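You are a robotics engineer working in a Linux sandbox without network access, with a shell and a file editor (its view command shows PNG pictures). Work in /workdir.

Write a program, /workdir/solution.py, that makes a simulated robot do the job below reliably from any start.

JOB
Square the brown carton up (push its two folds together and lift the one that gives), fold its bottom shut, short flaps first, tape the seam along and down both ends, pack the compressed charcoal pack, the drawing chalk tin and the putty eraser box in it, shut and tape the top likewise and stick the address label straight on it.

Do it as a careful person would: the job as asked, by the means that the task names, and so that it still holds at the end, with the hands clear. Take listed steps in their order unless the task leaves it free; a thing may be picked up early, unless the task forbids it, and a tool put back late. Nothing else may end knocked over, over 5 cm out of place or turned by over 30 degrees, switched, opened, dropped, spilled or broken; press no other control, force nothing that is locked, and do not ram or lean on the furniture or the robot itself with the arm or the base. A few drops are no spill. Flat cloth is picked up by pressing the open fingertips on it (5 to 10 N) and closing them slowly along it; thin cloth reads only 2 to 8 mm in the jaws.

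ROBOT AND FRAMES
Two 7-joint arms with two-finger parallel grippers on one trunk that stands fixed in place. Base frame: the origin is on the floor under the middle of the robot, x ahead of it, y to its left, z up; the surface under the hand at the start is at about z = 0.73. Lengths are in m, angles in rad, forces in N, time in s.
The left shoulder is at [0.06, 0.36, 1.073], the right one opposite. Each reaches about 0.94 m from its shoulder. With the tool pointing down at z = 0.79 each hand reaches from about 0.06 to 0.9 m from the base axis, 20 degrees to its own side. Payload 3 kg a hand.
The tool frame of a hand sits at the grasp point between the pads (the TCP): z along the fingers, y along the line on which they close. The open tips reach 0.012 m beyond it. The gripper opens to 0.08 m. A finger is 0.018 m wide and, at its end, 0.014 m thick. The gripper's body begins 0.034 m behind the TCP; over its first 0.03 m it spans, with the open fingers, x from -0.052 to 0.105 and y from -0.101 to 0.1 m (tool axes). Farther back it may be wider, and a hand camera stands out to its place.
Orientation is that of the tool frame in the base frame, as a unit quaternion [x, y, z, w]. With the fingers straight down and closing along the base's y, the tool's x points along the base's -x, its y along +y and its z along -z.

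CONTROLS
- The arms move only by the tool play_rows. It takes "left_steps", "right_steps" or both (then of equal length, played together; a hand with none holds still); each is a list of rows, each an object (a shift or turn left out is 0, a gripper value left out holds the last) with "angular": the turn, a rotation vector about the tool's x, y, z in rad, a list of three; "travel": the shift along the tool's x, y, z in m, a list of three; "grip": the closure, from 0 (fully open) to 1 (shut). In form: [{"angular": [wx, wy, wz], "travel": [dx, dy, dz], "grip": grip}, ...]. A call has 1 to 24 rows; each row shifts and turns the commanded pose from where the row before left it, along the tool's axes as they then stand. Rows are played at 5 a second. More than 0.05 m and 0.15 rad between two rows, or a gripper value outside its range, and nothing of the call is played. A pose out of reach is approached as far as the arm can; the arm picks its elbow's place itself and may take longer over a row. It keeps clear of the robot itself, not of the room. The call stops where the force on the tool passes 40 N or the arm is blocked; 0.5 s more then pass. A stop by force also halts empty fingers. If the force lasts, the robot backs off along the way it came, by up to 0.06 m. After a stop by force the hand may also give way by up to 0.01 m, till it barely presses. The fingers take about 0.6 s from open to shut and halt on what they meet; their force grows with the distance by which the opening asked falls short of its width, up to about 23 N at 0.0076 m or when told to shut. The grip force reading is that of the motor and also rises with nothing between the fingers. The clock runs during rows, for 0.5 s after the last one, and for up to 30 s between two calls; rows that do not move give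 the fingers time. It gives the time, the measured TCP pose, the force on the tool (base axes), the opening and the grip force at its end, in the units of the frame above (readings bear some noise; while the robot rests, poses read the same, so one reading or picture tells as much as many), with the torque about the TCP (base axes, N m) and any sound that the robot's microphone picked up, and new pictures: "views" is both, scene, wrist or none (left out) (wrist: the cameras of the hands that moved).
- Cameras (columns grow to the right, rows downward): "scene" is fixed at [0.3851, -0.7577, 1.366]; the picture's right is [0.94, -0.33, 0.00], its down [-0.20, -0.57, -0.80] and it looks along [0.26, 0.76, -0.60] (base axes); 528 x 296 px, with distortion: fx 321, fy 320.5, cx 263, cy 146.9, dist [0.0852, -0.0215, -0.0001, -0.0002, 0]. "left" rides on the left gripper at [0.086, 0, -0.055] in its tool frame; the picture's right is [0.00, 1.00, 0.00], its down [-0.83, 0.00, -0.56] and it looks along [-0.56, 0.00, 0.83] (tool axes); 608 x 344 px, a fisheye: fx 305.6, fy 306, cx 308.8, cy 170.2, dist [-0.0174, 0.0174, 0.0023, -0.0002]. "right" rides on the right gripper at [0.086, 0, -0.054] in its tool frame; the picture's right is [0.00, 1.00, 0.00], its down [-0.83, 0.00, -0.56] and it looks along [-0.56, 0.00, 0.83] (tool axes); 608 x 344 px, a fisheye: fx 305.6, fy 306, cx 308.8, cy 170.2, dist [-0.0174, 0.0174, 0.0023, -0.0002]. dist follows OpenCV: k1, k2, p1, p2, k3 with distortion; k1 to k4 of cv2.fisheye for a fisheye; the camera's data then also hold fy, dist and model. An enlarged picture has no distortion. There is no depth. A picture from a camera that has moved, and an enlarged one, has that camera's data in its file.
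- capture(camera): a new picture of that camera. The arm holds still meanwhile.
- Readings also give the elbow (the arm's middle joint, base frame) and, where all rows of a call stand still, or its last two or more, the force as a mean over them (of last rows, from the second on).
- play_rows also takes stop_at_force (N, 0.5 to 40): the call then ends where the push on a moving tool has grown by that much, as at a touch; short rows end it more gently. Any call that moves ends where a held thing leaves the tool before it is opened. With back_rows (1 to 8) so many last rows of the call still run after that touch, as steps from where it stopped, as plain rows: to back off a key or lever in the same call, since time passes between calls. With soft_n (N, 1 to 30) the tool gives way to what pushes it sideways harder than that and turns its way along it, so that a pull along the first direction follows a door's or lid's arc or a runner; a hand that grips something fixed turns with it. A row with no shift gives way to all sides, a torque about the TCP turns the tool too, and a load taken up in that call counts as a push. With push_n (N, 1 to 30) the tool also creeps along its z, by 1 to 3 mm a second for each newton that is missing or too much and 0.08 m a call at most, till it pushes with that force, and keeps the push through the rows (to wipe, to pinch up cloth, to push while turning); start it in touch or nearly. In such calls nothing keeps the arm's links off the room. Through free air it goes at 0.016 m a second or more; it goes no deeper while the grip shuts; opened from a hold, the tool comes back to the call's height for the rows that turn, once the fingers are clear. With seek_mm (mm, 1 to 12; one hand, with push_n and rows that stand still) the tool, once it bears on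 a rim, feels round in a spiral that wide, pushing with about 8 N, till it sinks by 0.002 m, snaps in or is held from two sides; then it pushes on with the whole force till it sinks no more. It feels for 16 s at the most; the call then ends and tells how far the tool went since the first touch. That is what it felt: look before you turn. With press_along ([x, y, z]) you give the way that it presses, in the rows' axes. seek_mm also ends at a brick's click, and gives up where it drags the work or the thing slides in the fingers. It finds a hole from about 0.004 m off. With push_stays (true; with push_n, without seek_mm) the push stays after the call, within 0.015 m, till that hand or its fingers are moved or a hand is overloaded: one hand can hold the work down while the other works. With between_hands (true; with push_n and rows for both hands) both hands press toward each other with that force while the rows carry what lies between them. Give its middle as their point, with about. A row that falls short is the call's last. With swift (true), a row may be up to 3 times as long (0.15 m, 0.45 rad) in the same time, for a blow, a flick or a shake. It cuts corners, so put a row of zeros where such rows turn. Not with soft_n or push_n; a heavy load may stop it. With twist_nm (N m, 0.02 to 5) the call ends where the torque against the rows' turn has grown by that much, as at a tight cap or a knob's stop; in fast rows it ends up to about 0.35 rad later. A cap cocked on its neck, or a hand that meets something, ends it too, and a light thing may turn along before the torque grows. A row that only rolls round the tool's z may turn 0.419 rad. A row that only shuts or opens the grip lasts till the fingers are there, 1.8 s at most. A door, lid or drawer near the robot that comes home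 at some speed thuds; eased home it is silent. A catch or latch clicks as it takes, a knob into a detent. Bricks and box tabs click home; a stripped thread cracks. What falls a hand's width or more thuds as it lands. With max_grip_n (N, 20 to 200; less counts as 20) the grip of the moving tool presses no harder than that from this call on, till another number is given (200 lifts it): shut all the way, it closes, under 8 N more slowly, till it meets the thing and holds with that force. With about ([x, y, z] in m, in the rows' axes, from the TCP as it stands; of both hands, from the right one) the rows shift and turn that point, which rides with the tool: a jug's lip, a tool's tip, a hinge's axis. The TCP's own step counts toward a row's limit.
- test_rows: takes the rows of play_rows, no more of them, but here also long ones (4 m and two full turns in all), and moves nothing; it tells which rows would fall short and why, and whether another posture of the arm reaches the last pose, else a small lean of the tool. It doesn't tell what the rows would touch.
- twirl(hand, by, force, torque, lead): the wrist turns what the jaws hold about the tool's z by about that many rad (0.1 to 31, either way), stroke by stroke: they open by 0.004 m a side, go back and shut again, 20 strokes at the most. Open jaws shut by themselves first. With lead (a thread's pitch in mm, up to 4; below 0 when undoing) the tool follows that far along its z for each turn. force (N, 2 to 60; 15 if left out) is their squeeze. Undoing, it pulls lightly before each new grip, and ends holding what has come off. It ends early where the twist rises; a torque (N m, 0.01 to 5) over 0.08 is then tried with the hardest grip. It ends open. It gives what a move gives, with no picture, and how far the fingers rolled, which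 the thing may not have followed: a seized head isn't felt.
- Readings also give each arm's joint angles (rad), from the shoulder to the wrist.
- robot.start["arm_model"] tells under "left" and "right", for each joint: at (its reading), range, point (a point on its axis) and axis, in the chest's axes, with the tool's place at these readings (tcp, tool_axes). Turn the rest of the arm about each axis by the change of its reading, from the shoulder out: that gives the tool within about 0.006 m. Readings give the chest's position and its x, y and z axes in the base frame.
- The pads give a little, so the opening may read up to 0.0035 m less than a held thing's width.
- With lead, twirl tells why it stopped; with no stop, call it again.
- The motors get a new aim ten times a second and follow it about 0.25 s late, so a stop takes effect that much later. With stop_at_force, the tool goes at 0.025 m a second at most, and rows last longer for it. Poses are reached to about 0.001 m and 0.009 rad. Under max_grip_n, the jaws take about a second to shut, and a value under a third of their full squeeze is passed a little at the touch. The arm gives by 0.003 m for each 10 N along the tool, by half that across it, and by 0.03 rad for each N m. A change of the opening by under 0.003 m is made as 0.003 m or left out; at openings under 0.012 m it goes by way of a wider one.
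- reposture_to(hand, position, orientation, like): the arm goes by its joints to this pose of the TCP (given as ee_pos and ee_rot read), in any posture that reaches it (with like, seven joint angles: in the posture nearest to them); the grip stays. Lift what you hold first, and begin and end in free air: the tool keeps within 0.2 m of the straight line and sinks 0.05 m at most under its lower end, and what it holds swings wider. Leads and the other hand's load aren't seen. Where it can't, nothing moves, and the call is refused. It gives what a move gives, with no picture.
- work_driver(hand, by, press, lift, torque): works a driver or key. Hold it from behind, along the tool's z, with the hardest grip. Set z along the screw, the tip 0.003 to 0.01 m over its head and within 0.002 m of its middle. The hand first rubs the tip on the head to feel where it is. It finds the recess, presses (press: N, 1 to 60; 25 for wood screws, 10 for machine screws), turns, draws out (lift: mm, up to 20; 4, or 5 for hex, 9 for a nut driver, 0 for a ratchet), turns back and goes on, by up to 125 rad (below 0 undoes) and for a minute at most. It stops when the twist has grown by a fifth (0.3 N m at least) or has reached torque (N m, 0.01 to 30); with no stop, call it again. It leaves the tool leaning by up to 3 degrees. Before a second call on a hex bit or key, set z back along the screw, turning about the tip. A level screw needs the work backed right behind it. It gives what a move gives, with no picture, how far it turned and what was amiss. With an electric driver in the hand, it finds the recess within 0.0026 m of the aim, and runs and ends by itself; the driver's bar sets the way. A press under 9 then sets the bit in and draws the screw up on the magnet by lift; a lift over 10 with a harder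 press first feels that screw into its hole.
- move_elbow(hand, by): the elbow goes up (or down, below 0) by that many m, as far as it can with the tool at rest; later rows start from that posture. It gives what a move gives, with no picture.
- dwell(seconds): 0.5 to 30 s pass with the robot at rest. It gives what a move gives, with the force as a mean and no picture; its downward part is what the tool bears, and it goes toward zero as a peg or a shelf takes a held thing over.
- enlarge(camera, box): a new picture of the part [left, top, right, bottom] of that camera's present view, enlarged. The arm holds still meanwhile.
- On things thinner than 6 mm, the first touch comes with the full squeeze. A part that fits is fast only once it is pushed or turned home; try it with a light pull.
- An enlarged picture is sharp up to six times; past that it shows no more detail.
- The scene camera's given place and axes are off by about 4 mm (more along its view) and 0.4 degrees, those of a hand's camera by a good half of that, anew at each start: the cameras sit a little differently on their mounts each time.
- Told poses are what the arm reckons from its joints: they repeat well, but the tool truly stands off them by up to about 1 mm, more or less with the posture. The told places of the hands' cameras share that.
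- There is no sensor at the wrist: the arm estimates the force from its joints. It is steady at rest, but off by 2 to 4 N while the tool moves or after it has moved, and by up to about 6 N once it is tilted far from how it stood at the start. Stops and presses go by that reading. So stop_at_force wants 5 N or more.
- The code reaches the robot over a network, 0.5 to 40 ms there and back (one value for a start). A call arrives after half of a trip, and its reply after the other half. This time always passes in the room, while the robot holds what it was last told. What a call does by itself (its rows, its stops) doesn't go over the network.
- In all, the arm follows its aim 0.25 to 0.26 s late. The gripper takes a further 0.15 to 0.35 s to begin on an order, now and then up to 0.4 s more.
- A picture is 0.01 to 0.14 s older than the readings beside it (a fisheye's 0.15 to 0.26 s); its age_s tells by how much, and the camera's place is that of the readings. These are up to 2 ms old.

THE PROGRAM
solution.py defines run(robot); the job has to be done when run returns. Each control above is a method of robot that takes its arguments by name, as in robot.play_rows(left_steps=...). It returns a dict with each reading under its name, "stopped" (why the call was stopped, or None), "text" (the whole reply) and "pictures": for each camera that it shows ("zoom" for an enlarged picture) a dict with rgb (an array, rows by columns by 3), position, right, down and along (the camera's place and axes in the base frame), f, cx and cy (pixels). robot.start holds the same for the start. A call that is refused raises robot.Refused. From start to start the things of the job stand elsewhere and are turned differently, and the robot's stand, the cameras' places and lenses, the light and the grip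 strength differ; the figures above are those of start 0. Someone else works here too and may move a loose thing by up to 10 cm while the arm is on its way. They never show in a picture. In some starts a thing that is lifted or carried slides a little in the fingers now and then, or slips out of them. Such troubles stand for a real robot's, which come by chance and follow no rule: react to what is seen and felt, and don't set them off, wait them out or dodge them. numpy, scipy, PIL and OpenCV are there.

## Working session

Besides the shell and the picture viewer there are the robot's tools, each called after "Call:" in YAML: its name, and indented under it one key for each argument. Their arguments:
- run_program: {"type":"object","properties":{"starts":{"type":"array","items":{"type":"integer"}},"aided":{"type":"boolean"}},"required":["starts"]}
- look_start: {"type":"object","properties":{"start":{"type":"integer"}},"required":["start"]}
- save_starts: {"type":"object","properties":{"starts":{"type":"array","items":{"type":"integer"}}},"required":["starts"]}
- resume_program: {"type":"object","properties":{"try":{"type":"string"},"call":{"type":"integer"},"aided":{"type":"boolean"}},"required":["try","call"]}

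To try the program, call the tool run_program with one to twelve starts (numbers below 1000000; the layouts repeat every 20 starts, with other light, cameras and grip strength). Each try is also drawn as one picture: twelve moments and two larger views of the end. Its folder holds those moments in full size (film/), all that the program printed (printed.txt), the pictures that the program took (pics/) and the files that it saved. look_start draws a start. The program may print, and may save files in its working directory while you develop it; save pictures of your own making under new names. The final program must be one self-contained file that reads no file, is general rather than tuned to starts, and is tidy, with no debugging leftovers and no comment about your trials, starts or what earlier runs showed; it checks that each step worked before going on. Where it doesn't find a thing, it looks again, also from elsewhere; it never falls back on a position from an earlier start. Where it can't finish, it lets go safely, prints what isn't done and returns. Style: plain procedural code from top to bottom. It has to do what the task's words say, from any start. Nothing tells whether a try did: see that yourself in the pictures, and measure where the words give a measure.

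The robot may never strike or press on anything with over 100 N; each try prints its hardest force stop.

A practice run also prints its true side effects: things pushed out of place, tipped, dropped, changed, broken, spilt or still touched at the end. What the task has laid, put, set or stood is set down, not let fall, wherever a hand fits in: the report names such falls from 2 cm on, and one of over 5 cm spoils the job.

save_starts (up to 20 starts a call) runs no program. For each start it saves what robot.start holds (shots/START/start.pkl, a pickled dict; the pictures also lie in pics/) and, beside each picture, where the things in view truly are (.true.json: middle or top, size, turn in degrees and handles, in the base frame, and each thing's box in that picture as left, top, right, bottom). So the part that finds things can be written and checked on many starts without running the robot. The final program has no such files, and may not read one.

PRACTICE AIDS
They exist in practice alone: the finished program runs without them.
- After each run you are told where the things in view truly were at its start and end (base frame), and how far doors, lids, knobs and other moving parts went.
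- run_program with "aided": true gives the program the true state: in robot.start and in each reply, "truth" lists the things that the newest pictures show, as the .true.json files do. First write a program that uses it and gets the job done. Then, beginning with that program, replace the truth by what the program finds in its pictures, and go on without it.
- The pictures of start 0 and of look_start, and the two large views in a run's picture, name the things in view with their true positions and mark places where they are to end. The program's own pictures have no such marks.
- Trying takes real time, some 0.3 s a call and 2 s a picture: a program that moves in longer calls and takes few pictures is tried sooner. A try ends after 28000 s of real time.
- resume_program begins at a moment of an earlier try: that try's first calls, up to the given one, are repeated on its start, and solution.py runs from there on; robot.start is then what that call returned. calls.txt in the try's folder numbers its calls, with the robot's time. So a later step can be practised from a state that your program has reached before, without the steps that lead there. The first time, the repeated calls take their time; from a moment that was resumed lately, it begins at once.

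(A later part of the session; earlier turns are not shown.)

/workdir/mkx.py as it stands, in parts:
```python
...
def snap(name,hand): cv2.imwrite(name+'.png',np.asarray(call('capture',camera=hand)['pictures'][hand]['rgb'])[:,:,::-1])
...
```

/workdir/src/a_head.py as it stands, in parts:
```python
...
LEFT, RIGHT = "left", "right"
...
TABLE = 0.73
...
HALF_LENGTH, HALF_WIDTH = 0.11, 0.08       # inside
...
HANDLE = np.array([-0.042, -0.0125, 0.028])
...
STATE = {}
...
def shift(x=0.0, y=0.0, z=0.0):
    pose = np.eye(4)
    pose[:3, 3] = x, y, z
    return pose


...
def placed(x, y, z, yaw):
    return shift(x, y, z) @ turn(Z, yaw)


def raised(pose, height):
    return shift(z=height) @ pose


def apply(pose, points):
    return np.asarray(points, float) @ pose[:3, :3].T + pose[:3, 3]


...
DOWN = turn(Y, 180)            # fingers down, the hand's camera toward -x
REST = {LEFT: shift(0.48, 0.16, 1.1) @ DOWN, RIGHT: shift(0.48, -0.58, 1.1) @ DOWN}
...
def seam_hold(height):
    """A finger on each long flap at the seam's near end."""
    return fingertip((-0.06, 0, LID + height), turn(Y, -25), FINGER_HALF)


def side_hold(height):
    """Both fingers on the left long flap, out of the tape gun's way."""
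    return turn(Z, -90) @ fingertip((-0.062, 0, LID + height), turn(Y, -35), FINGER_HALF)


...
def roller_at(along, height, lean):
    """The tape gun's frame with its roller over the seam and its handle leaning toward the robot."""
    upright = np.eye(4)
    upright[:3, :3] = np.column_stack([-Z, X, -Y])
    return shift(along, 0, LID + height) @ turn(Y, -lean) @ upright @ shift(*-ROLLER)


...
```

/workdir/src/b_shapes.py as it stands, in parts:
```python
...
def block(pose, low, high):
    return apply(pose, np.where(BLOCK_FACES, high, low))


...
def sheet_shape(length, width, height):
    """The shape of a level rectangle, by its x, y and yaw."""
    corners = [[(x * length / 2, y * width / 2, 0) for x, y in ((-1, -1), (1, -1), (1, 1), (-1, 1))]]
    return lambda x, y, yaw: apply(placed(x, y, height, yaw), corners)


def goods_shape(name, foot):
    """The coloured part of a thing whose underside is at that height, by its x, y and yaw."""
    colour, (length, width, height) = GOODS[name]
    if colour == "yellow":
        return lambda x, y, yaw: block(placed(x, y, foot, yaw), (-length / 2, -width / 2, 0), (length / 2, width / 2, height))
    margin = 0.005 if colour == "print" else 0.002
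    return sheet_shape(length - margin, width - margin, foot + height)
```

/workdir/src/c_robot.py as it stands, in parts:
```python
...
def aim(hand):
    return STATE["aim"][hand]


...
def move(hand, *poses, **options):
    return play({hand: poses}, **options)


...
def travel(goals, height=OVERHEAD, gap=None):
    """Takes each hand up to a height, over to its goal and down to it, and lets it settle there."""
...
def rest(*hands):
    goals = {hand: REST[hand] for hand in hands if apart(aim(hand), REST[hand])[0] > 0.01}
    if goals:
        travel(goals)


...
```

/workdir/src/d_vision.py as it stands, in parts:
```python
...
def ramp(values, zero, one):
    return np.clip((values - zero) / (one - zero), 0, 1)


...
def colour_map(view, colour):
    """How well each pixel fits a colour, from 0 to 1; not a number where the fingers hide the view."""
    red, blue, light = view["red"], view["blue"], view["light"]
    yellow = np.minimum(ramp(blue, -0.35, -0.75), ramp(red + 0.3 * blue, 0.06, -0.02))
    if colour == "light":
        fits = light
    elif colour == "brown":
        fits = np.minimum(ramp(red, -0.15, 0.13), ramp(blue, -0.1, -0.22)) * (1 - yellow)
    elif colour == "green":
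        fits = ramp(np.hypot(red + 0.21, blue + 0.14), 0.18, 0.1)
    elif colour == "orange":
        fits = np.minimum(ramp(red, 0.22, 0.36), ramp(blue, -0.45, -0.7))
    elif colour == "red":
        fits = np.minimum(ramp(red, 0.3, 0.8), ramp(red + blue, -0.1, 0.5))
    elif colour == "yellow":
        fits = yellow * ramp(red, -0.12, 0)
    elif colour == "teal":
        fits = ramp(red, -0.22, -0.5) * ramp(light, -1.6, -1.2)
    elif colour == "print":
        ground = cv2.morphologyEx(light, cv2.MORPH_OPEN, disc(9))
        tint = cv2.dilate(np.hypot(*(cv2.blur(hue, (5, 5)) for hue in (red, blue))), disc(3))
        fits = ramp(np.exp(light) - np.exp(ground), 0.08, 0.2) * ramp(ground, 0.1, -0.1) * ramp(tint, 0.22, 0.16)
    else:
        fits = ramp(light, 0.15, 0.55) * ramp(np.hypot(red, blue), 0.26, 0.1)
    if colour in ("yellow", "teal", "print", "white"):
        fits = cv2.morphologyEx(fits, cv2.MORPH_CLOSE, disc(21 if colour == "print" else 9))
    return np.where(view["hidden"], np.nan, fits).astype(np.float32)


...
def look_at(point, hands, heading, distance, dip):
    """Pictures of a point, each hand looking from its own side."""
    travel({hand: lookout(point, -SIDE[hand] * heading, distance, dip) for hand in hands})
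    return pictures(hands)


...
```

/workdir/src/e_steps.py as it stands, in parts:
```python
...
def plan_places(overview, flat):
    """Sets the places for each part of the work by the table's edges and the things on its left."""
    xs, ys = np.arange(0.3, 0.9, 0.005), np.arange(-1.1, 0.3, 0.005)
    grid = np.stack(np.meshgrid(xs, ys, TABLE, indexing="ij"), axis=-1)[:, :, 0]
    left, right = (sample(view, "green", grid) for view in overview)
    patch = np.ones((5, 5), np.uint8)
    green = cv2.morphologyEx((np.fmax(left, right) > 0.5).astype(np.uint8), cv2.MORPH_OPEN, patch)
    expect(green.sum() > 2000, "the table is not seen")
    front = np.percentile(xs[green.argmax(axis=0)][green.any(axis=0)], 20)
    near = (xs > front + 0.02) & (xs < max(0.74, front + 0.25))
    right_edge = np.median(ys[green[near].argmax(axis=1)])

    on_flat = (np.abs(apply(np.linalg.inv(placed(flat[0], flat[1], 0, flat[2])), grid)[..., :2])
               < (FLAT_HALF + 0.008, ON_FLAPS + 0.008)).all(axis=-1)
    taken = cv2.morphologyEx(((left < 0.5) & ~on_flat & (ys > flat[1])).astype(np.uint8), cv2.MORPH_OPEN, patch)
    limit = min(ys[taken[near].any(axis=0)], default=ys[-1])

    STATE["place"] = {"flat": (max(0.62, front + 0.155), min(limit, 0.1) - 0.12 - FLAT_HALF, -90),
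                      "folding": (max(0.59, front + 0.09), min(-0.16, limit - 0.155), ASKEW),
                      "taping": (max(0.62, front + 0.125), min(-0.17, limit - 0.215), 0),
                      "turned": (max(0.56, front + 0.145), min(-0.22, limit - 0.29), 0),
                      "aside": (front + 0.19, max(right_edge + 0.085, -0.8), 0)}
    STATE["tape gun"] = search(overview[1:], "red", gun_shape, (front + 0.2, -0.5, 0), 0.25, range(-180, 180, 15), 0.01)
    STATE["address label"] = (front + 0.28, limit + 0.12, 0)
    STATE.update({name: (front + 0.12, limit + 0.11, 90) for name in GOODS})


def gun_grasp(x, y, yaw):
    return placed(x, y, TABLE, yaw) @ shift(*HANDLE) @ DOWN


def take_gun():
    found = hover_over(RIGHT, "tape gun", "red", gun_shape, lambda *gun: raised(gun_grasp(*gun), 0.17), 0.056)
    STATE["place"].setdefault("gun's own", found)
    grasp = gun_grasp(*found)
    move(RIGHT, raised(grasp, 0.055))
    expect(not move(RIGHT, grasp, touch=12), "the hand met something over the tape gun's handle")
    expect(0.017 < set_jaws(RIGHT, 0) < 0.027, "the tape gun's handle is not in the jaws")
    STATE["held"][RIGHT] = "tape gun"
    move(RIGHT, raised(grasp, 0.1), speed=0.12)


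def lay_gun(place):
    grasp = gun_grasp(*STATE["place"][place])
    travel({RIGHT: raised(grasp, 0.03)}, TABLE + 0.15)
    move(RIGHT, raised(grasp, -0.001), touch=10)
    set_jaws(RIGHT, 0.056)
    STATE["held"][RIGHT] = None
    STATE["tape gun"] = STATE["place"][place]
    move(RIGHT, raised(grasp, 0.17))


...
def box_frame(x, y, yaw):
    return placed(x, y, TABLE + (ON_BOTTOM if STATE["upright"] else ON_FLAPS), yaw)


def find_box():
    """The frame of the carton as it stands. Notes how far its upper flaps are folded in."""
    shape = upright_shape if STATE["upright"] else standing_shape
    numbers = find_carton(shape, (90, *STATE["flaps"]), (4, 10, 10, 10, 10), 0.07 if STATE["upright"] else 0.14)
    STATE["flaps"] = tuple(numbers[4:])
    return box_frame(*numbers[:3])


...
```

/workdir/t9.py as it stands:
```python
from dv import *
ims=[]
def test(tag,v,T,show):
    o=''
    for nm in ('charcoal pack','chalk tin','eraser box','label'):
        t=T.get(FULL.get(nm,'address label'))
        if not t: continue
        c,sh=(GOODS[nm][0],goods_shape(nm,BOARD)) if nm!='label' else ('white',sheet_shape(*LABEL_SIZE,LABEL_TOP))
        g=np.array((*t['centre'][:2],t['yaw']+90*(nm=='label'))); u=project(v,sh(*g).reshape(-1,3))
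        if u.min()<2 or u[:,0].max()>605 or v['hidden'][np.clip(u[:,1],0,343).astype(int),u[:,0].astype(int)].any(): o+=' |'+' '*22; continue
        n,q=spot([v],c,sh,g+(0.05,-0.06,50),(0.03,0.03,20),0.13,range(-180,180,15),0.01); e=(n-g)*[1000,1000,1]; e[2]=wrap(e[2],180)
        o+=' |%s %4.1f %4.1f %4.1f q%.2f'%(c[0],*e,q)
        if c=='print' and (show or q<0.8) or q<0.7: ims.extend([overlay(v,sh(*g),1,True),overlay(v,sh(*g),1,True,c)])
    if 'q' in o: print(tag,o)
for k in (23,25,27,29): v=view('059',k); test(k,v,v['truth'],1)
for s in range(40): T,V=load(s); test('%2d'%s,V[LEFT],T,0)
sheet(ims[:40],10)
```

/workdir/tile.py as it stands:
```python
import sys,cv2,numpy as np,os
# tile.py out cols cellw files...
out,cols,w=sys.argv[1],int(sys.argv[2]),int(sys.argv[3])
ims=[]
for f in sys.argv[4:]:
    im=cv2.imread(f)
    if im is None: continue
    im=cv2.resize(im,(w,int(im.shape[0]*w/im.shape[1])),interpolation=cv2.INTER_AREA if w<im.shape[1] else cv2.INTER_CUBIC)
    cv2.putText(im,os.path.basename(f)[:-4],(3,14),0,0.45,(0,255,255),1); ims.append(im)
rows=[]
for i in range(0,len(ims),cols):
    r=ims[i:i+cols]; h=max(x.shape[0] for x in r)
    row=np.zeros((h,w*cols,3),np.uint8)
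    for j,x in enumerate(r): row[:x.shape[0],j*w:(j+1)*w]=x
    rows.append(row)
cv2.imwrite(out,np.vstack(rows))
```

View /workdir/v/a.png

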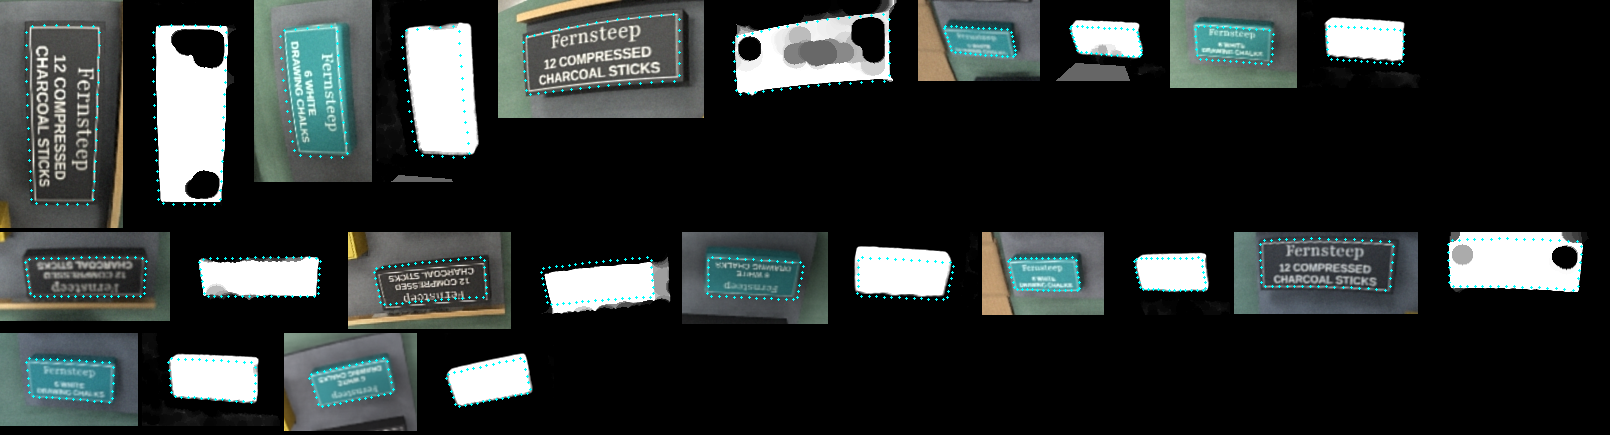

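```bash
cd /workdir; python3 - <<'E'
s=open('src/b_shapes.py').read()
a=s.index('    if colour == "yellow"')
s=s[:a]+'''    if colour == "print":
        return sheet_shape(length - 0.006, width - 0.006, foot + height)
    half = np.array([length / 2 - 0.001, width / 2 - 0.001])
    return lambda x, y, yaw: block(placed(x, y, foot, yaw), (*-half, 0), (*half, height - 0.001))


'''
open('src/b_shapes.py','w').write(s)
s=open('src/d_vision.py').read()
s=s.replace('ramp(red, -0.22, -0.5) * ramp(light, -1.6, -1.2)','ramp(red, -0.28, -0.5) * ramp(light, -2.1, -1.7)')
open('src/d_vision.py','w').write(s)
E
python3 t9.py | grep -o '|t [^|]*' | paste - - - -
cat > x.py <<'E'
def experiment():
    box = box_frame(*STATE["carton"]); wall = HALF_LENGTH + 0.012
    def roll(*spots, **options):
        return move(RIGHT, *[box @ roller_at(*spot) @ shift(*HANDLE) @ DOWN for spot in spots], **options)
    travel({LEFT: box @ seam_hold(0.06), RIGHT: REST[RIGHT]}, gap=0.064)
    move(LEFT, box @ seam_hold(-0.005), speed=0.05)
    take_gun()
    over = box @ roller_at(0.15, 0.03, 0) @ shift(*HANDLE) @ DOWN
    travel({RIGHT: shift(y=-0.15) @ over}, over[2, 3])
    roll((0.15, 0.03, 0), (0.15, -0.03, 0))
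    for s in ((0.135,-0.05,0),(0.128,-0.05,0),(0.125,-0.05,0),(wall,-0.05,0),(wall,-0.02,0),(wall,0,0),(wall-0.001,0.007,0),(wall-0.005,0.0115,0),(0.1105,0.012,0),(0.1,0.009,0),(0.09,0.007,0),(0.06,0.007,0)):
        roll(s,s,s,speed=0.04)
    snap('l0',LEFT)
    move(LEFT, box @ seam_hold(0.007), speed=0.02)
    move(LEFT, box @ shift(-0.02) @ seam_hold(0.06), box @ shift(y=0.12) @ side_hold(0.06), box @ side_hold(0.02)); snap('l1',LEFT)
    move(LEFT, box @ side_hold(-0.005), speed=0.03)
    for s in ((0, 0.007, 0), (-0.06, 0.007, 25), (0.0085 - wall, 0.008, 55), (0.0025 - wall, 0.006, 55), (-wall, 0, 55),(-wall, -0.025, 55),(-wall, -0.05, 55)): roll(s,s,s,speed=0.05, spin=23)
    for b in (48,42,36,30): roll((-wall, -0.05, b), spin=10)
    roll((-0.14, -0.05, 30), (-0.17, -0.03, 30), (-0.17, 0.06, 30), speed=0.1)
    move(LEFT, box @ side_hold(0.015), speed=0.05)
    move(LEFT, box @ shift(y=0.1) @ side_hold(0.11))
    move(RIGHT, shift(y=-0.2) @ aim(RIGHT))
    lay_gun('aside'); STATE["flaps"] = (90, 90, 90, 90); box=find_box(); snap('a',LEFT); snap('b',RIGHT)
    rest(LEFT); look_at(apply(box,(0.11,0,0.03)),[RIGHT],125,0.26,50); snap('c',RIGHT)
E
python3 mkx.py 057 7 98 x.py
```

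```text
|t -1.4 -1.2 -0.7 q1.00 	|t -1.7 -1.0 -0.2 q1.00 	|t -0.6 -4.0  0.3 q0.75 	|t  2.1 -1.8  0.1 q1.00 
|t  5.2 -5.1  2.8 q0.90 	|t  2.1  0.1 -0.0 q0.98 	|t -0.9 -4.7  0.1 q0.88 	|t -2.9 -1.7  0.1 q0.98 
|t  0.1 -1.5  0.0 q0.69 	|t -0.3 -0.8  0.3 q0.95 	|t -1.6 -0.6 -0.2 q0.93 	|t  2.3 -2.1 -0.4 q0.93 
|t -2.2 -3.3 -0.4 q0.98 	|t -0.9 -2.3  0.2 q0.93 	|t  3.6 -2.1  0.7 q0.86 	|t -0.6  0.1  0.6 q0.97 
|t  2.3 -0.2  0.5 q1.00 	|t -0.2 -0.6 -0.4 q1.00 	|t  2.0 -1.1  0.3 q1.00 	|t -2.6  1.6 -0.1 q0.98 
|t -3.6 -3.7  0.3 q0.89 	|t  0.5  0.9 -0.3 q1.00 	|t -2.7 -1.6  0.1 q0.95 	|t  0.9 -4.7 -0.5 q0.90 
```

Call:
resume_program:
  try: "057_start6"
  call: 98
  aided: true

```text
start 6: the program ran to its end; ended at 220 s after 9 calls; force stops 0; side effects: parcel gun on the floor; parcel back bottom is still touched; parcel front bottom is still touched; picture: runs/060_start6/film.png
truly, at the start (base frame, m): brown carton middle [0.562, -0.218, 0.732], turned -10.0 degrees; compressed charcoal pack middle [0.501, 0.088, 0.76], turned 84.0 degrees; brown carton inside top [0.555, -0.257, 0.813], turned -10.0 degrees; drawing chalk tin middle [0.589, 0.064, 0.759], turned 84.0 degrees; putty eraser box middle [0.59, 0.179, 0.765], turned 174.0 degrees; address label middle [0.724, 0.109, 0.805], turned -96.0 degrees; order board middle [0.548, 0.113, 0.746], turned 84.0 degrees; brown carton left bottom flap middle [0.518, -0.294, 0.738], turned to 0.0 degrees (shut 90.0, open 0.0); brown carton left wall middle [0.532, -0.213, 0.738], turned to 2.0 degrees (shut 90.0, open 0.0); brown carton front bottom flap middle [0.547, -0.303, 0.732], turned to 0.0 degrees (shut 90.0, open 0.0); label feeder middle [0.75, 0.106, 0.767], turned -96.0 degrees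; brown carton left top flap middle [0.546, -0.132, 0.738], turned to 0.0 degrees (shut 90.0, open 0.0); brown carton front top flap middle [0.576, -0.133, 0.732], turned to 0.0 degrees (shut 90.0, open 0.0); brown carton back bottom flap middle [0.705, -0.33, 0.741], turned to 0.0 degrees (shut 90.0, open 0.0); brown carton back wall middle [0.719, -0.245, 0.741], turned to 178.0 degrees (shut 90.0, open 0.0)
truly, at the end (base frame, m): brown carton middle [0.62, -0.298, 0.856], turned -1.0 degrees; compressed charcoal pack middle [0.501, 0.088, 0.76], turned 84.0 degrees; brown carton inside top [0.62, -0.217, 0.896], turned -1.0 degrees; drawing chalk tin middle [0.589, 0.064, 0.759], turned 84.0 degrees; putty eraser box middle [0.59, 0.179, 0.765], turned 174.0 degrees; address label middle [0.724, 0.109, 0.805], turned -96.0 degrees; brown carton left bottom flap middle [0.549, -0.216, 0.898], turned to 90.7 degrees (shut 90.0, open 0.0); brown carton front bottom flap middle [0.62, -0.258, 0.906], turned to 84.2 degrees (shut 90.0, open 0.0); brown carton back bottom flap middle [0.621, -0.175, 0.906], turned to 84.5 degrees (shut 90.0, open 0.0); brown carton left wall middle [0.509, -0.215, 0.856], turned to 89.9 degrees (shut 90.0, open 0.0); brown carton back wall middle [0.621, -0.135, 0.856], turned to 90.1 degrees (shut 90.0, open 0.0); brown carton left top flap middle [0.509, -0.215, 0.774], turned to 0.0 degrees (shut 90.0, open 0.0); brown carton right wall middle [0.732, -0.217, 0.856], turned to 89.9 degrees (shut 90.0, open 0.0); brown carton front top flap middle [0.62, -0.298, 0.77], turned to 1.1 degrees (shut 90.0, open 0.0); brown carton back top flap middle [0.621, -0.135, 0.77], turned to 0.6 degrees (shut 90.0, open 0.0); brown carton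 right top flap middle [0.732, -0.218, 0.774], turned to -0.0 degrees (shut 90.0, open 0.0)
truly, parts that move: brown carton left bottom flap turns from 90 (shut) to 0 (open) degrees: 0 at the start, 0 to 151.2 on the way, 90.7 at the end; brown carton left wall turns from 90 (shut) to 0 (open) degrees: 2 at the start, 2 to 135 on the way, 89.9 at the end; brown carton front bottom flap turns from 90 (shut) to 0 (open) degrees: 0 at the start, 0 to 90.3 on the way, 84.2 at the end; brown carton left top flap turns from 90 (shut) to 0 (open) degrees: 0 at the start, 0 to 0 on the way, 0 at the end; brown carton front top flap turns from 90 (shut) to 0 (open) degrees: 0 at the start, 0 to 1.1 on the way, 1.1 at the end; brown carton back bottom flap turns from 90 (shut) to 0 (open) degrees: 0 at the start, -2.3 to 90.3 on the way, 84.5 at the end; brown carton back wall turns from 90 (shut) to 0 (open) degrees: 178 at the start, 45 to 178 on the way, 90.1 at the end; brown carton back top flap turns from 90 (shut) to 0 (open) degrees: 0 at the start, 0 to 1.3 on the way, 0.6 at the end
  fit 102 red gun_ q1.00 (0.620 -0.790 0.3) err 0.1 -0.3 0.3 
   #107 travel:347 heard: thud stopped in row 5 (right hand): the held thing left the tool; the commanded pose is now the measured one
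Traceback (most recent call last):
  File "solution.py", line 1166, in run
    try: _run(robot)
         ~~~~^^^^^^^
  File "solution.py", line 1203, in _run
    begin(robot); experiment()
                  ~~~~~~~~~~^^
  File "solution.py", line 1185, in experiment
    travel({RIGHT: shift(y=-0.15) @ over}, over[2, 3])
    ~~~~~~^^^^^^^^^^^^^^^^^^^^^^^^^^^^^^^^^^^^^^^^^^^^
  File "solution.py", line 347, in travel
    play(paths, gap=gap)
    ~~~~^^^^^^^^^^^^^^^^
  File "solution.py", line 314, in play
    raise Trouble(reply["stopped"] or "a pose is out of reach")
<run_path>.Trouble: stopped in row 5 (right hand): the held thing left the tool; the commanded pose is now the measured one

end #107 t220 cpu 1
```

```bash
cd /workdir; d=$(ls -d runs/* | tail -1); grep -v capt $d/log.txt | sed -n '9,38p' | cut -d'|' -f2- | sed 's/lbf=[0-9]* //; s/rbf=[0-9]* //; s/lw=90//' | cut -c1-150; python3 tile.py v/a.png 3 500 $d/{l0,l1,a,b,c}.png
```

```text
[ WARN:0@0.013] global loadsave.cpp:275 findDecoder imread_('runs/060_start6/l0.png'): can't open/read file: check file path/integrity
[ WARN:0@0.013] global loadsave.cpp:275 findDecoder imread_('runs/060_start6/l1.png'): can't open/read file: check file path/integrity
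[ WARN:0@0.013] global loadsave.cpp:275 findDecoder imread_('runs/060_start6/a.png'): can't open/read file: check file path/integrity
[ WARN:0@0.013] global loadsave.cpp:275 findDecoder imread_('runs/060_start6/b.png'): can't open/read file: check file path/integrity
[ WARN:0@0.013] global loadsave.cpp:275 findDecoder imread_('runs/060_start6/c.png'): can't open/read file: check file path/integrity
Traceback (most recent call last):
  File "/workdir/tile.py", line 16, in <module>
    cv2.imwrite(out,np.vstack(rows))
                    ~~~~~~~~~^^^^^^
ValueError: need at least one array to concatenate
```

View /workdir/v/a.png

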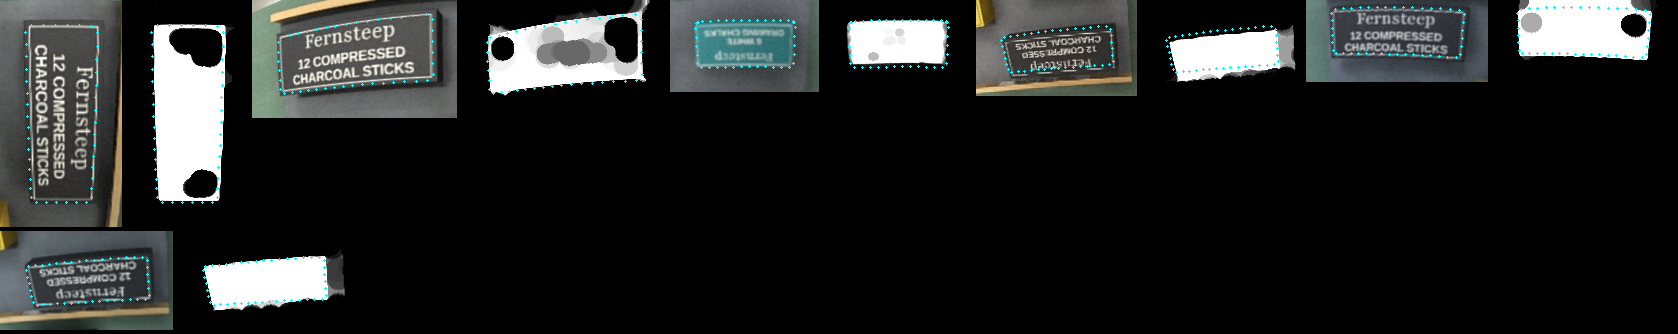

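```bash
cd /workdir; d=runs/060_start6; cut -d'|' -f1,2,4 $d/log.txt | cut -c1-200; ls $d/film
```

```text
99 t205 play travel:347<experiment:1181 | L[0.5637, -0.217, 0.9806] F[-0.4, -0.3, -2.3] o0.0640 R[0.4789, -0.5799, 1.1007] F[1.3, -2.3, -0.9] o0.0643 | 
100 t207 play experiment:1182<_run:1203 | L[0.5635, -0.2178, 0.9211] F[0.6, -0.7, 8.3] o0.0634 | 
101 t211 play travel:347<hover_over:589 | R[0.5732, -0.8013, 0.9266] F[-0.6, 0.0, 1.4] o0.0561 | 
102 t0 capt pictures:544<hover_over:590 |  | taken
103 t212 play take_gun:667<experiment:1183 | R[0.5778, -0.8026, 0.8119] F[-0.2, 0.0, -0.3] o0.0561 | 
104 t215 play take_gun:668<experiment:1183 | R[0.5784, -0.8022, 0.7573] F[-1.8, -0.1, 0.5] o0.0561 | 
105 t216 play set_jaws:328<take_gun:669 | R[0.5782, -0.8021, 0.7576] F[-0.5, -1.9, 0.8] o0.0218 | 
106 t218 play take_gun:671<experiment:1183 | R[0.5781, -0.8027, 0.8569] F[-0.4, 0.8, -3.8] o0.0218 | 
107 t220 play travel:347<experiment:1185 | R[0.5777, -0.803, 1.0505] F[1.4, -1.0, 0.6] o0.0000 | heard: thud stopped in row 5 (right hand): the held thing left the tool; the commanded pose is now the 
00_12s.png
01_23s.png
02_40s.png
03_56s.png
04_74s.png
05_88s.png
06_108s.png
07_124s.png
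08_154s.png
09_173s.png
10_207s.png
11_220s.png
```

View /workdir/runs/060_start6/film.png

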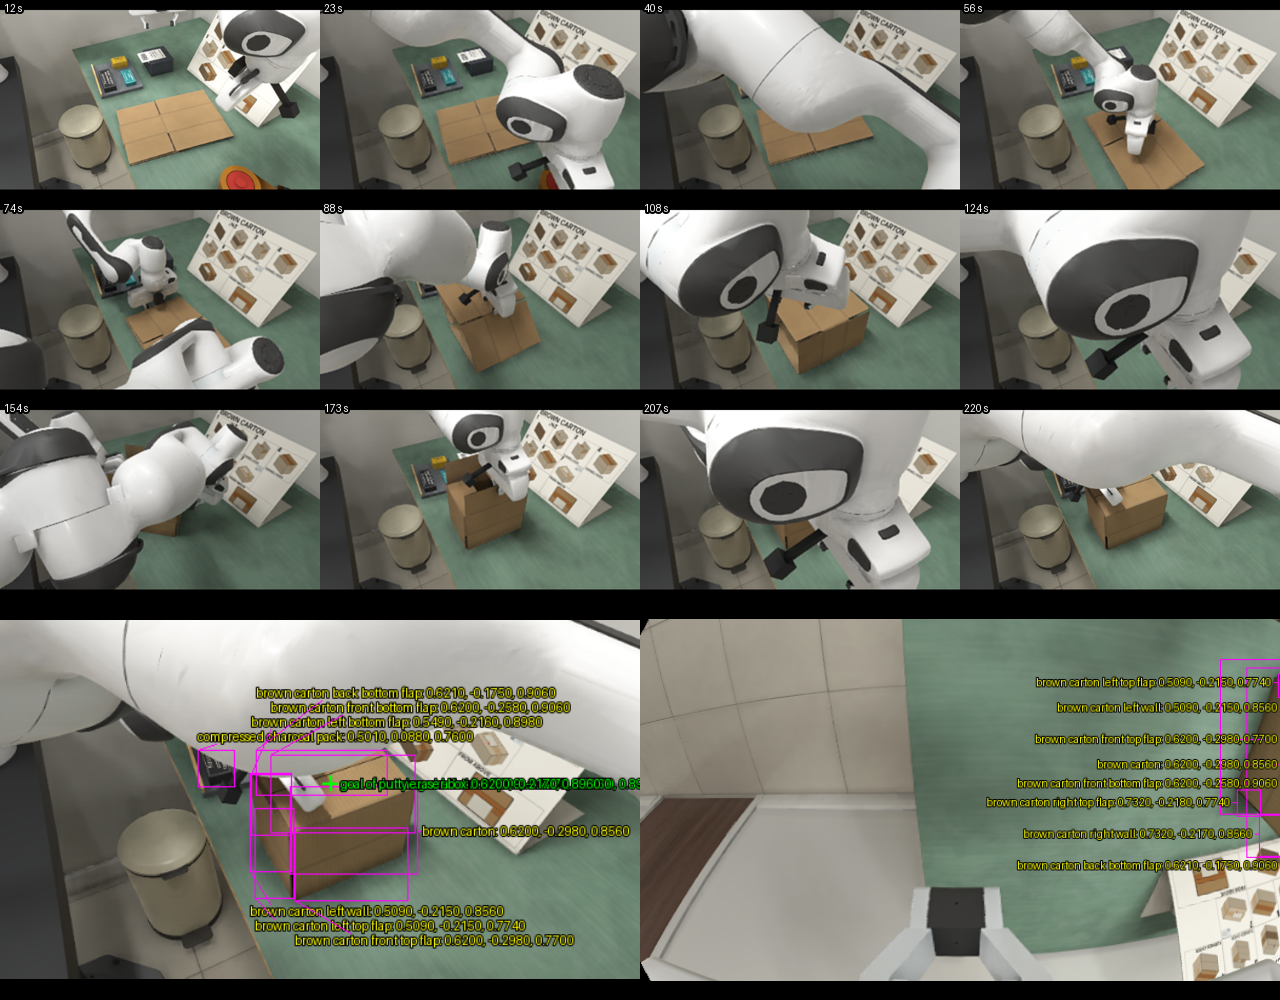

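```bash
cd /workdir; python3 - <<'E'
s=open('src/e_steps.py').read()
s=s.replace('''    move(RIGHT, raised(grasp, 0.1), speed=0.12)
''','''    move(RIGHT, raised(grasp, 0.02), speed=0.08)
''')
s=s.replace('''    travel({RIGHT: raised(grasp, 0.03)}, TABLE + 0.15)
''','''    travel({RIGHT: raised(grasp, 0.02)}, 0)
''')
s=s.replace('''max(right_edge + 0.085, -0.8), 0)}''','''max(right_edge + 0.1, min(-0.66, limit - 0.73)), 0)}''')
open('src/e_steps.py','w').write(s)
s=open('x.py').read()
s=s.replace('''    travel({RIGHT: shift(y=-0.15) @ over}, over[2, 3])
''','''    inner = gun_grasp(box[0,3]+0.05, box[1,3]-0.27, 0)
    move(RIGHT, raised(inner,0.02), raised(inner,0.1), shift(y=-0.2) @ over)
''').replace("    lay_gun('aside')","    move(RIGHT, raised(inner,0.15), raised(inner,0.02)); lay_gun('aside')")
open('x.py','w').write(s)
E
python3 mkx.py 057 7 98 x.py
```

```text
(no output)
```

Call:
resume_program:
  try: "057_start6"
  call: 98
  aided: true

```text
start 6: the program ran to its end; ended at 223 s after 9 calls; force stops 0; side effects: parcel back bottom is still touched; parcel front bottom is still touched; parcel gun is still touched; picture: runs/061_start6/film.png
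truly, at the start (base frame, m): brown carton middle [0.562, -0.218, 0.732], turned -10.0 degrees; compressed charcoal pack middle [0.501, 0.088, 0.76], turned 84.0 degrees; brown carton inside top [0.555, -0.257, 0.813], turned -10.0 degrees; drawing chalk tin middle [0.589, 0.064, 0.759], turned 84.0 degrees; putty eraser box middle [0.59, 0.179, 0.765], turned 174.0 degrees; address label middle [0.724, 0.109, 0.805], turned -96.0 degrees; order board middle [0.548, 0.113, 0.746], turned 84.0 degrees; brown carton left bottom flap middle [0.518, -0.294, 0.738], turned to 0.0 degrees (shut 90.0, open 0.0); brown carton left wall middle [0.532, -0.213, 0.738], turned to 2.0 degrees (shut 90.0, open 0.0); brown carton front bottom flap middle [0.547, -0.303, 0.732], turned to 0.0 degrees (shut 90.0, open 0.0); label feeder middle [0.75, 0.106, 0.767], turned -96.0 degrees; brown carton left top flap middle [0.546, -0.132, 0.738], turned to 0.0 degrees (shut 90.0, open 0.0); brown carton front top flap middle [0.576, -0.133, 0.732], turned to 0.0 degrees (shut 90.0, open 0.0); brown carton back bottom flap middle [0.705, -0.33, 0.741], turned to 0.0 degrees (shut 90.0, open 0.0); brown carton back wall middle [0.719, -0.245, 0.741], turned to 178.0 degrees (shut 90.0, open 0.0)
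truly, at the end (base frame, m): brown carton middle [0.622, -0.297, 0.857], turned -1.0 degrees; compressed charcoal pack middle [0.501, 0.088, 0.76], turned 84.0 degrees; drawing chalk tin middle [0.589, 0.064, 0.759], turned 84.0 degrees; putty eraser box middle [0.59, 0.179, 0.765], turned 174.0 degrees; address label middle [0.724, 0.109, 0.805], turned -96.0 degrees; brown carton left bottom flap middle [0.551, -0.214, 0.898], turned to 90.7 degrees (shut 90.0, open 0.0); red tape gun middle [0.78, -0.447, 1.007], turned -33.0 degrees; brown carton front bottom flap middle [0.622, -0.256, 0.903], turned to 89.1 degrees (shut 90.0, open 0.0); brown carton back bottom flap middle [0.623, -0.174, 0.903], turned to 89.0 degrees (shut 90.0, open 0.0); brown carton left wall middle [0.511, -0.214, 0.856], turned to 89.9 degrees (shut 90.0, open 0.0); brown carton back wall middle [0.623, -0.133, 0.857], turned to 90.1 degrees (shut 90.0, open 0.0); brown carton right bottom flap middle [0.694, -0.216, 0.899], turned to 89.7 degrees (shut 90.0, open 0.0); brown carton left top flap middle [0.511, -0.214, 0.774], turned to 0.0 degrees (shut 90.0, open 0.0); brown carton front top flap middle [0.622, -0.297, 0.77], turned to 0.7 degrees (shut 90.0, open 0.0); brown carton back top flap middle [0.624, -0.134, 0.77], turned to 0.7 degrees (shut 90.0, open 0.0); order board middle [0.548, 0.113, 0.746], turned 84.0 degrees
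truly, parts that move: brown carton left bottom flap turns from 90 (shut) to 0 (open) degrees: 0 at the start, 0 to 90.7 on the way, 90.7 at the end; brown carton left wall turns from 90 (shut) to 0 (open) degrees: 2 at the start, 2 to 90 on the way, 89.9 at the end; brown carton front bottom flap turns from 90 (shut) to 0 (open) degrees: 0 at the start, 0 to 89.1 on the way, 89.1 at the end; brown carton left top flap turns from 90 (shut) to 0 (open) degrees: 0 at the start, 0 to 0 on the way, 0 at the end; brown carton front top flap turns from 90 (shut) to 0 (open) degrees: 0 at the start, 0 to 0.9 on the way, 0.7 at the end; brown carton back bottom flap turns from 90 (shut) to 0 (open) degrees: 0 at the start, 0 to 89 on the way, 89 at the end; brown carton back wall turns from 90 (shut) to 0 (open) degrees: 178 at the start, 90 to 178 on the way, 90.1 at the end; brown carton right bottom flap turns from 90 (shut) to 0 (open) degrees: 87.4 at the start, 87.4 to 89.7 on the way, 89.7 at the end
  fit 102 red gun_ q1.00 (0.620 -0.790 0.3) err -0.1 0.0 0.3 
   #107 experiment:1186 right hand out of reach, approached as far as the arm can: row 21 (row 21: the arm is stretched; short by 0.022 m and 0.122 rad)
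Traceback (most recent call last):
  File "solution.py", line 1166, in run
    try: _run(robot)
         ~~~~^^^^^^^
  File "solution.py", line 1204, in _run
    begin(robot); experiment()
                  ~~~~~~~~~~^^
  File "solution.py", line 1186, in experiment
    move(RIGHT, raised(inner,0.02), raised(inner,0.1), shift(y=-0.2) @ over)
    ~~~~^^^^^^^^^^^^^^^^^^^^^^^^^^^^^^^^^^^^^^^^^^^^^^^^^^^^^^^^^^^^^^^^^^^^
  File "solution.py", line 319, in move
    return play({hand: poses}, **options)
  File "solution.py", line 314, in play
    raise Trouble(reply["stopped"] or "a pose is out of reach")
<run_path>.Trouble: a pose is out of reach

end #107 t223 cpu 1
```

```bash
cd /workdir; d=$(ls -d runs/* | tail -1); grep -v capt $d/log.txt | sed -n '7,38p' | cut -d'|' -f2- | sed 's/lbf=[0-9]* //; s/rbf=[0-9]* //; s/lw=90//' | cut -c1-150; python3 tile.py v/a.png 3 500 $d/{l0,l1,a,b,c}.png 2>/dev/null
```

```text
 R[0.5776, -0.8013, 0.7776] F[-1.8, 1.0, -6.1] o0.0218 | bbf=88 fbf=88  c[0.62, -0.298, 0.856] y-1 t90 | 
 R[0.7467, -0.4423, 1.0384] F[-1.9, 0.9, -0.9] o0.0218 | bbf=89 fbf=89  c[0.622, -0.297, 0.857] y-1 t90 | right hand out of reach, approached as far a
```

```bash
cd /workdir; python3 - <<'E'
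s=open('x.py').read()
s=s.replace('''    inner = gun_grasp(box[0,3]+0.05, box[1,3]-0.27, 0)
    move(RIGHT, raised(inner,0.02), raised(inner,0.1), shift(y=-0.2) @ over)
    roll((0.15, 0.03, 0), (0.15, -0.03, 0))
''','''    inner = gun_grasp(box[0,3]+0.04, box[1,3]-0.28, 0)
    G=shift(*HANDLE) @ DOWN
    move(RIGHT, raised(inner,0.02), raised(inner,0.08), box@shift(y=-0.2)@roller_at(0.02,0.03,0)@G, box@shift(y=-0.12)@roller_at(0.08,0.03,0)@G)
    roll((0.145, 0.03, 0), (0.145, -0.03, 0))
''')
open('x.py','w').write(s)
E
python3 mkx.py 057 7 98 x.py; grep -A3 '^13[3-6] ' runs/057_start6/log.txt | cut -c1-200 | tail -4
```

```text
133 t0 capt pictures:533<look_at:540 |  |  c[0.378, -0.273, 0.038] y-79 t53 | taken
134 t0 capt pictures:533<look_at:540 |  |  c[0.378, -0.273, 0.038] y-79 t53 | taken
135 t278 play let_go:1040<<module>:74 | L[0.3793, -0.0492, 1.2676] F[-1.6, -1.0, -1.0] o0.0640 R[0.3799, -0.3855, 1.2693] F[-1.3, -0.3, 1.5] o0.0559 |  c[0.378, -0.273, 0.038] y-79 t53 | 
136 t280 play travel:342<rest:349 | L[0.4158, 0.0227, 1.2096] F[0.6, -1.1, -1.9] o0.0640 R[0.4165, -0.4524, 1.21] F[2.4, 0.6, -1.6] o0.0559 |  c[0.378, -0.273, 0.038] y-79 t53 | the left forearm leant
```

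Call:
resume_program:
  try: "057_start6"
  call: 98
  aided: true

```text
start 6: the program ran to its end; ended at 221 s after 9 calls; force stops 0; side effects: parcel back bottom is still touched; parcel front bottom is still touched; picture: runs/062_start6/film.png
truly, at the start (base frame, m): brown carton middle [0.562, -0.218, 0.732], turned -10.0 degrees; compressed charcoal pack middle [0.501, 0.088, 0.76], turned 84.0 degrees; brown carton inside top [0.555, -0.257, 0.813], turned -10.0 degrees; drawing chalk tin middle [0.589, 0.064, 0.759], turned 84.0 degrees; putty eraser box middle [0.59, 0.179, 0.765], turned 174.0 degrees; address label middle [0.724, 0.109, 0.805], turned -96.0 degrees; order board middle [0.548, 0.113, 0.746], turned 84.0 degrees; brown carton left bottom flap middle [0.518, -0.294, 0.738], turned to 0.0 degrees (shut 90.0, open 0.0); brown carton left wall middle [0.532, -0.213, 0.738], turned to 2.0 degrees (shut 90.0, open 0.0); brown carton front bottom flap middle [0.547, -0.303, 0.732], turned to 0.0 degrees (shut 90.0, open 0.0); label feeder middle [0.75, 0.106, 0.767], turned -96.0 degrees; brown carton left top flap middle [0.546, -0.132, 0.738], turned to 0.0 degrees (shut 90.0, open 0.0); brown carton front top flap middle [0.576, -0.133, 0.732], turned to 0.0 degrees (shut 90.0, open 0.0); brown carton back bottom flap middle [0.705, -0.33, 0.741], turned to 0.0 degrees (shut 90.0, open 0.0); brown carton back wall middle [0.719, -0.245, 0.741], turned to 178.0 degrees (shut 90.0, open 0.0)
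truly, at the end (base frame, m): brown carton middle [0.62, -0.298, 0.856], turned -1.0 degrees; compressed charcoal pack middle [0.501, 0.088, 0.76], turned 84.0 degrees; brown carton inside top [0.621, -0.216, 0.896], turned -1.0 degrees; drawing chalk tin middle [0.589, 0.064, 0.759], turned 84.0 degrees; putty eraser box middle [0.59, 0.179, 0.765], turned 174.0 degrees; address label middle [0.724, 0.109, 0.805], turned -96.0 degrees; brown carton left bottom flap middle [0.549, -0.215, 0.898], turned to 90.7 degrees (shut 90.0, open 0.0); brown carton front bottom flap middle [0.62, -0.258, 0.907], turned to 83.7 degrees (shut 90.0, open 0.0); brown carton back bottom flap middle [0.621, -0.175, 0.906], turned to 84.1 degrees (shut 90.0, open 0.0); brown carton left wall middle [0.509, -0.215, 0.856], turned to 89.9 degrees (shut 90.0, open 0.0); brown carton back wall middle [0.621, -0.134, 0.856], turned to 90.1 degrees (shut 90.0, open 0.0); brown carton right bottom flap middle [0.692, -0.217, 0.899], turned to 89.4 degrees (shut 90.0, open 0.0); brown carton left top flap middle [0.509, -0.215, 0.774], turned to 0.0 degrees (shut 90.0, open 0.0); brown carton front top flap middle [0.62, -0.297, 0.77], turned to 0.8 degrees (shut 90.0, open 0.0); red tape gun middle [0.654, -0.544, 0.759], turned 9.0 degrees; brown carton back top flap middle [0.621, -0.135, 0.77], turned to 0.9 degrees (shut 90.0, open 0.0)
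truly, parts that move: brown carton left bottom flap turns from 90 (shut) to 0 (open) degrees: 0 at the start, 0 to 90.7 on the way, 90.7 at the end; brown carton left wall turns from 90 (shut) to 0 (open) degrees: 2 at the start, 2 to 90 on the way, 89.9 at the end; brown carton front bottom flap turns from 90 (shut) to 0 (open) degrees: 0 at the start, 0 to 87.9 on the way, 83.7 at the end; brown carton left top flap turns from 90 (shut) to 0 (open) degrees: 0 at the start, 0 to 0 on the way, 0 at the end; brown carton front top flap turns from 90 (shut) to 0 (open) degrees: 0 at the start, 0 to 0.9 on the way, 0.8 at the end; brown carton back bottom flap turns from 90 (shut) to 0 (open) degrees: 0 at the start, 0 to 87.9 on the way, 84.1 at the end; brown carton back wall turns from 90 (shut) to 0 (open) degrees: 178 at the start, 90 to 178 on the way, 90.1 at the end; brown carton right bottom flap turns from 90 (shut) to 0 (open) degrees: 87.4 at the start, 87.4 to 89.6 on the way, 89.4 at the end
  fit 102 red gun_ q1.00 (0.620 -0.790 0.3) err -0.1 0.0 0.3 
   #107 experiment:1187 stopped in row 14 (right hand): the held thing left the tool; the commanded pose is now the measured one
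Traceback (most recent call last):
  File "solution.py", line 1166, in run
    try: _run(robot)
         ~~~~^^^^^^^
  File "solution.py", line 1205, in _run
    begin(robot); experiment()
                  ~~~~~~~~~~^^
  File "solution.py", line 1187, in experiment
    move(RIGHT, raised(inner,0.02), raised(inner,0.08), box@shift(y=-0.2)@roller_at(0.02,0.03,0)@G, box@shift(y=-0.12)@roller_at(0.08,0.03,0)@G)
    ~~~~^^^^^^^^^^^^^^^^^^^^^^^^^^^^^^^^^^^^^^^^^^^^^^^^^^^^^^^^^^^^^^^^^^^^^^^^^^^^^^^^^^^^^^^^^^^^^^^^^^^^^^^^^^^^^^^^^^^^^^^^^^^^^^^^^^^^^^^^
  File "solution.py", line 319, in move
    return play({hand: poses}, **options)
  File "solution.py", line 314, in play
    raise Trouble(reply["stopped"] or "a pose is out of reach")
<run_path>.Trouble: stopped in row 14 (right hand): the held thing left the tool; the commanded pose is now the measured one

end #107 t221 cpu 0
```

```bash
cd /workdir; d=$(ls -d runs/* | tail -1); grep -v capt $d/log.txt | sed -n '9,38p' | cut -d'|' -f2- | sed 's/lbf=[0-9]* //; s/rbf=[0-9]* //; s/lw=90//' | cut -c1-150; python3 tile.py v/a.png 3 500 $d/{l0,l1,a,b,c}.png 2>/dev/null
```

```text
(no output)
```

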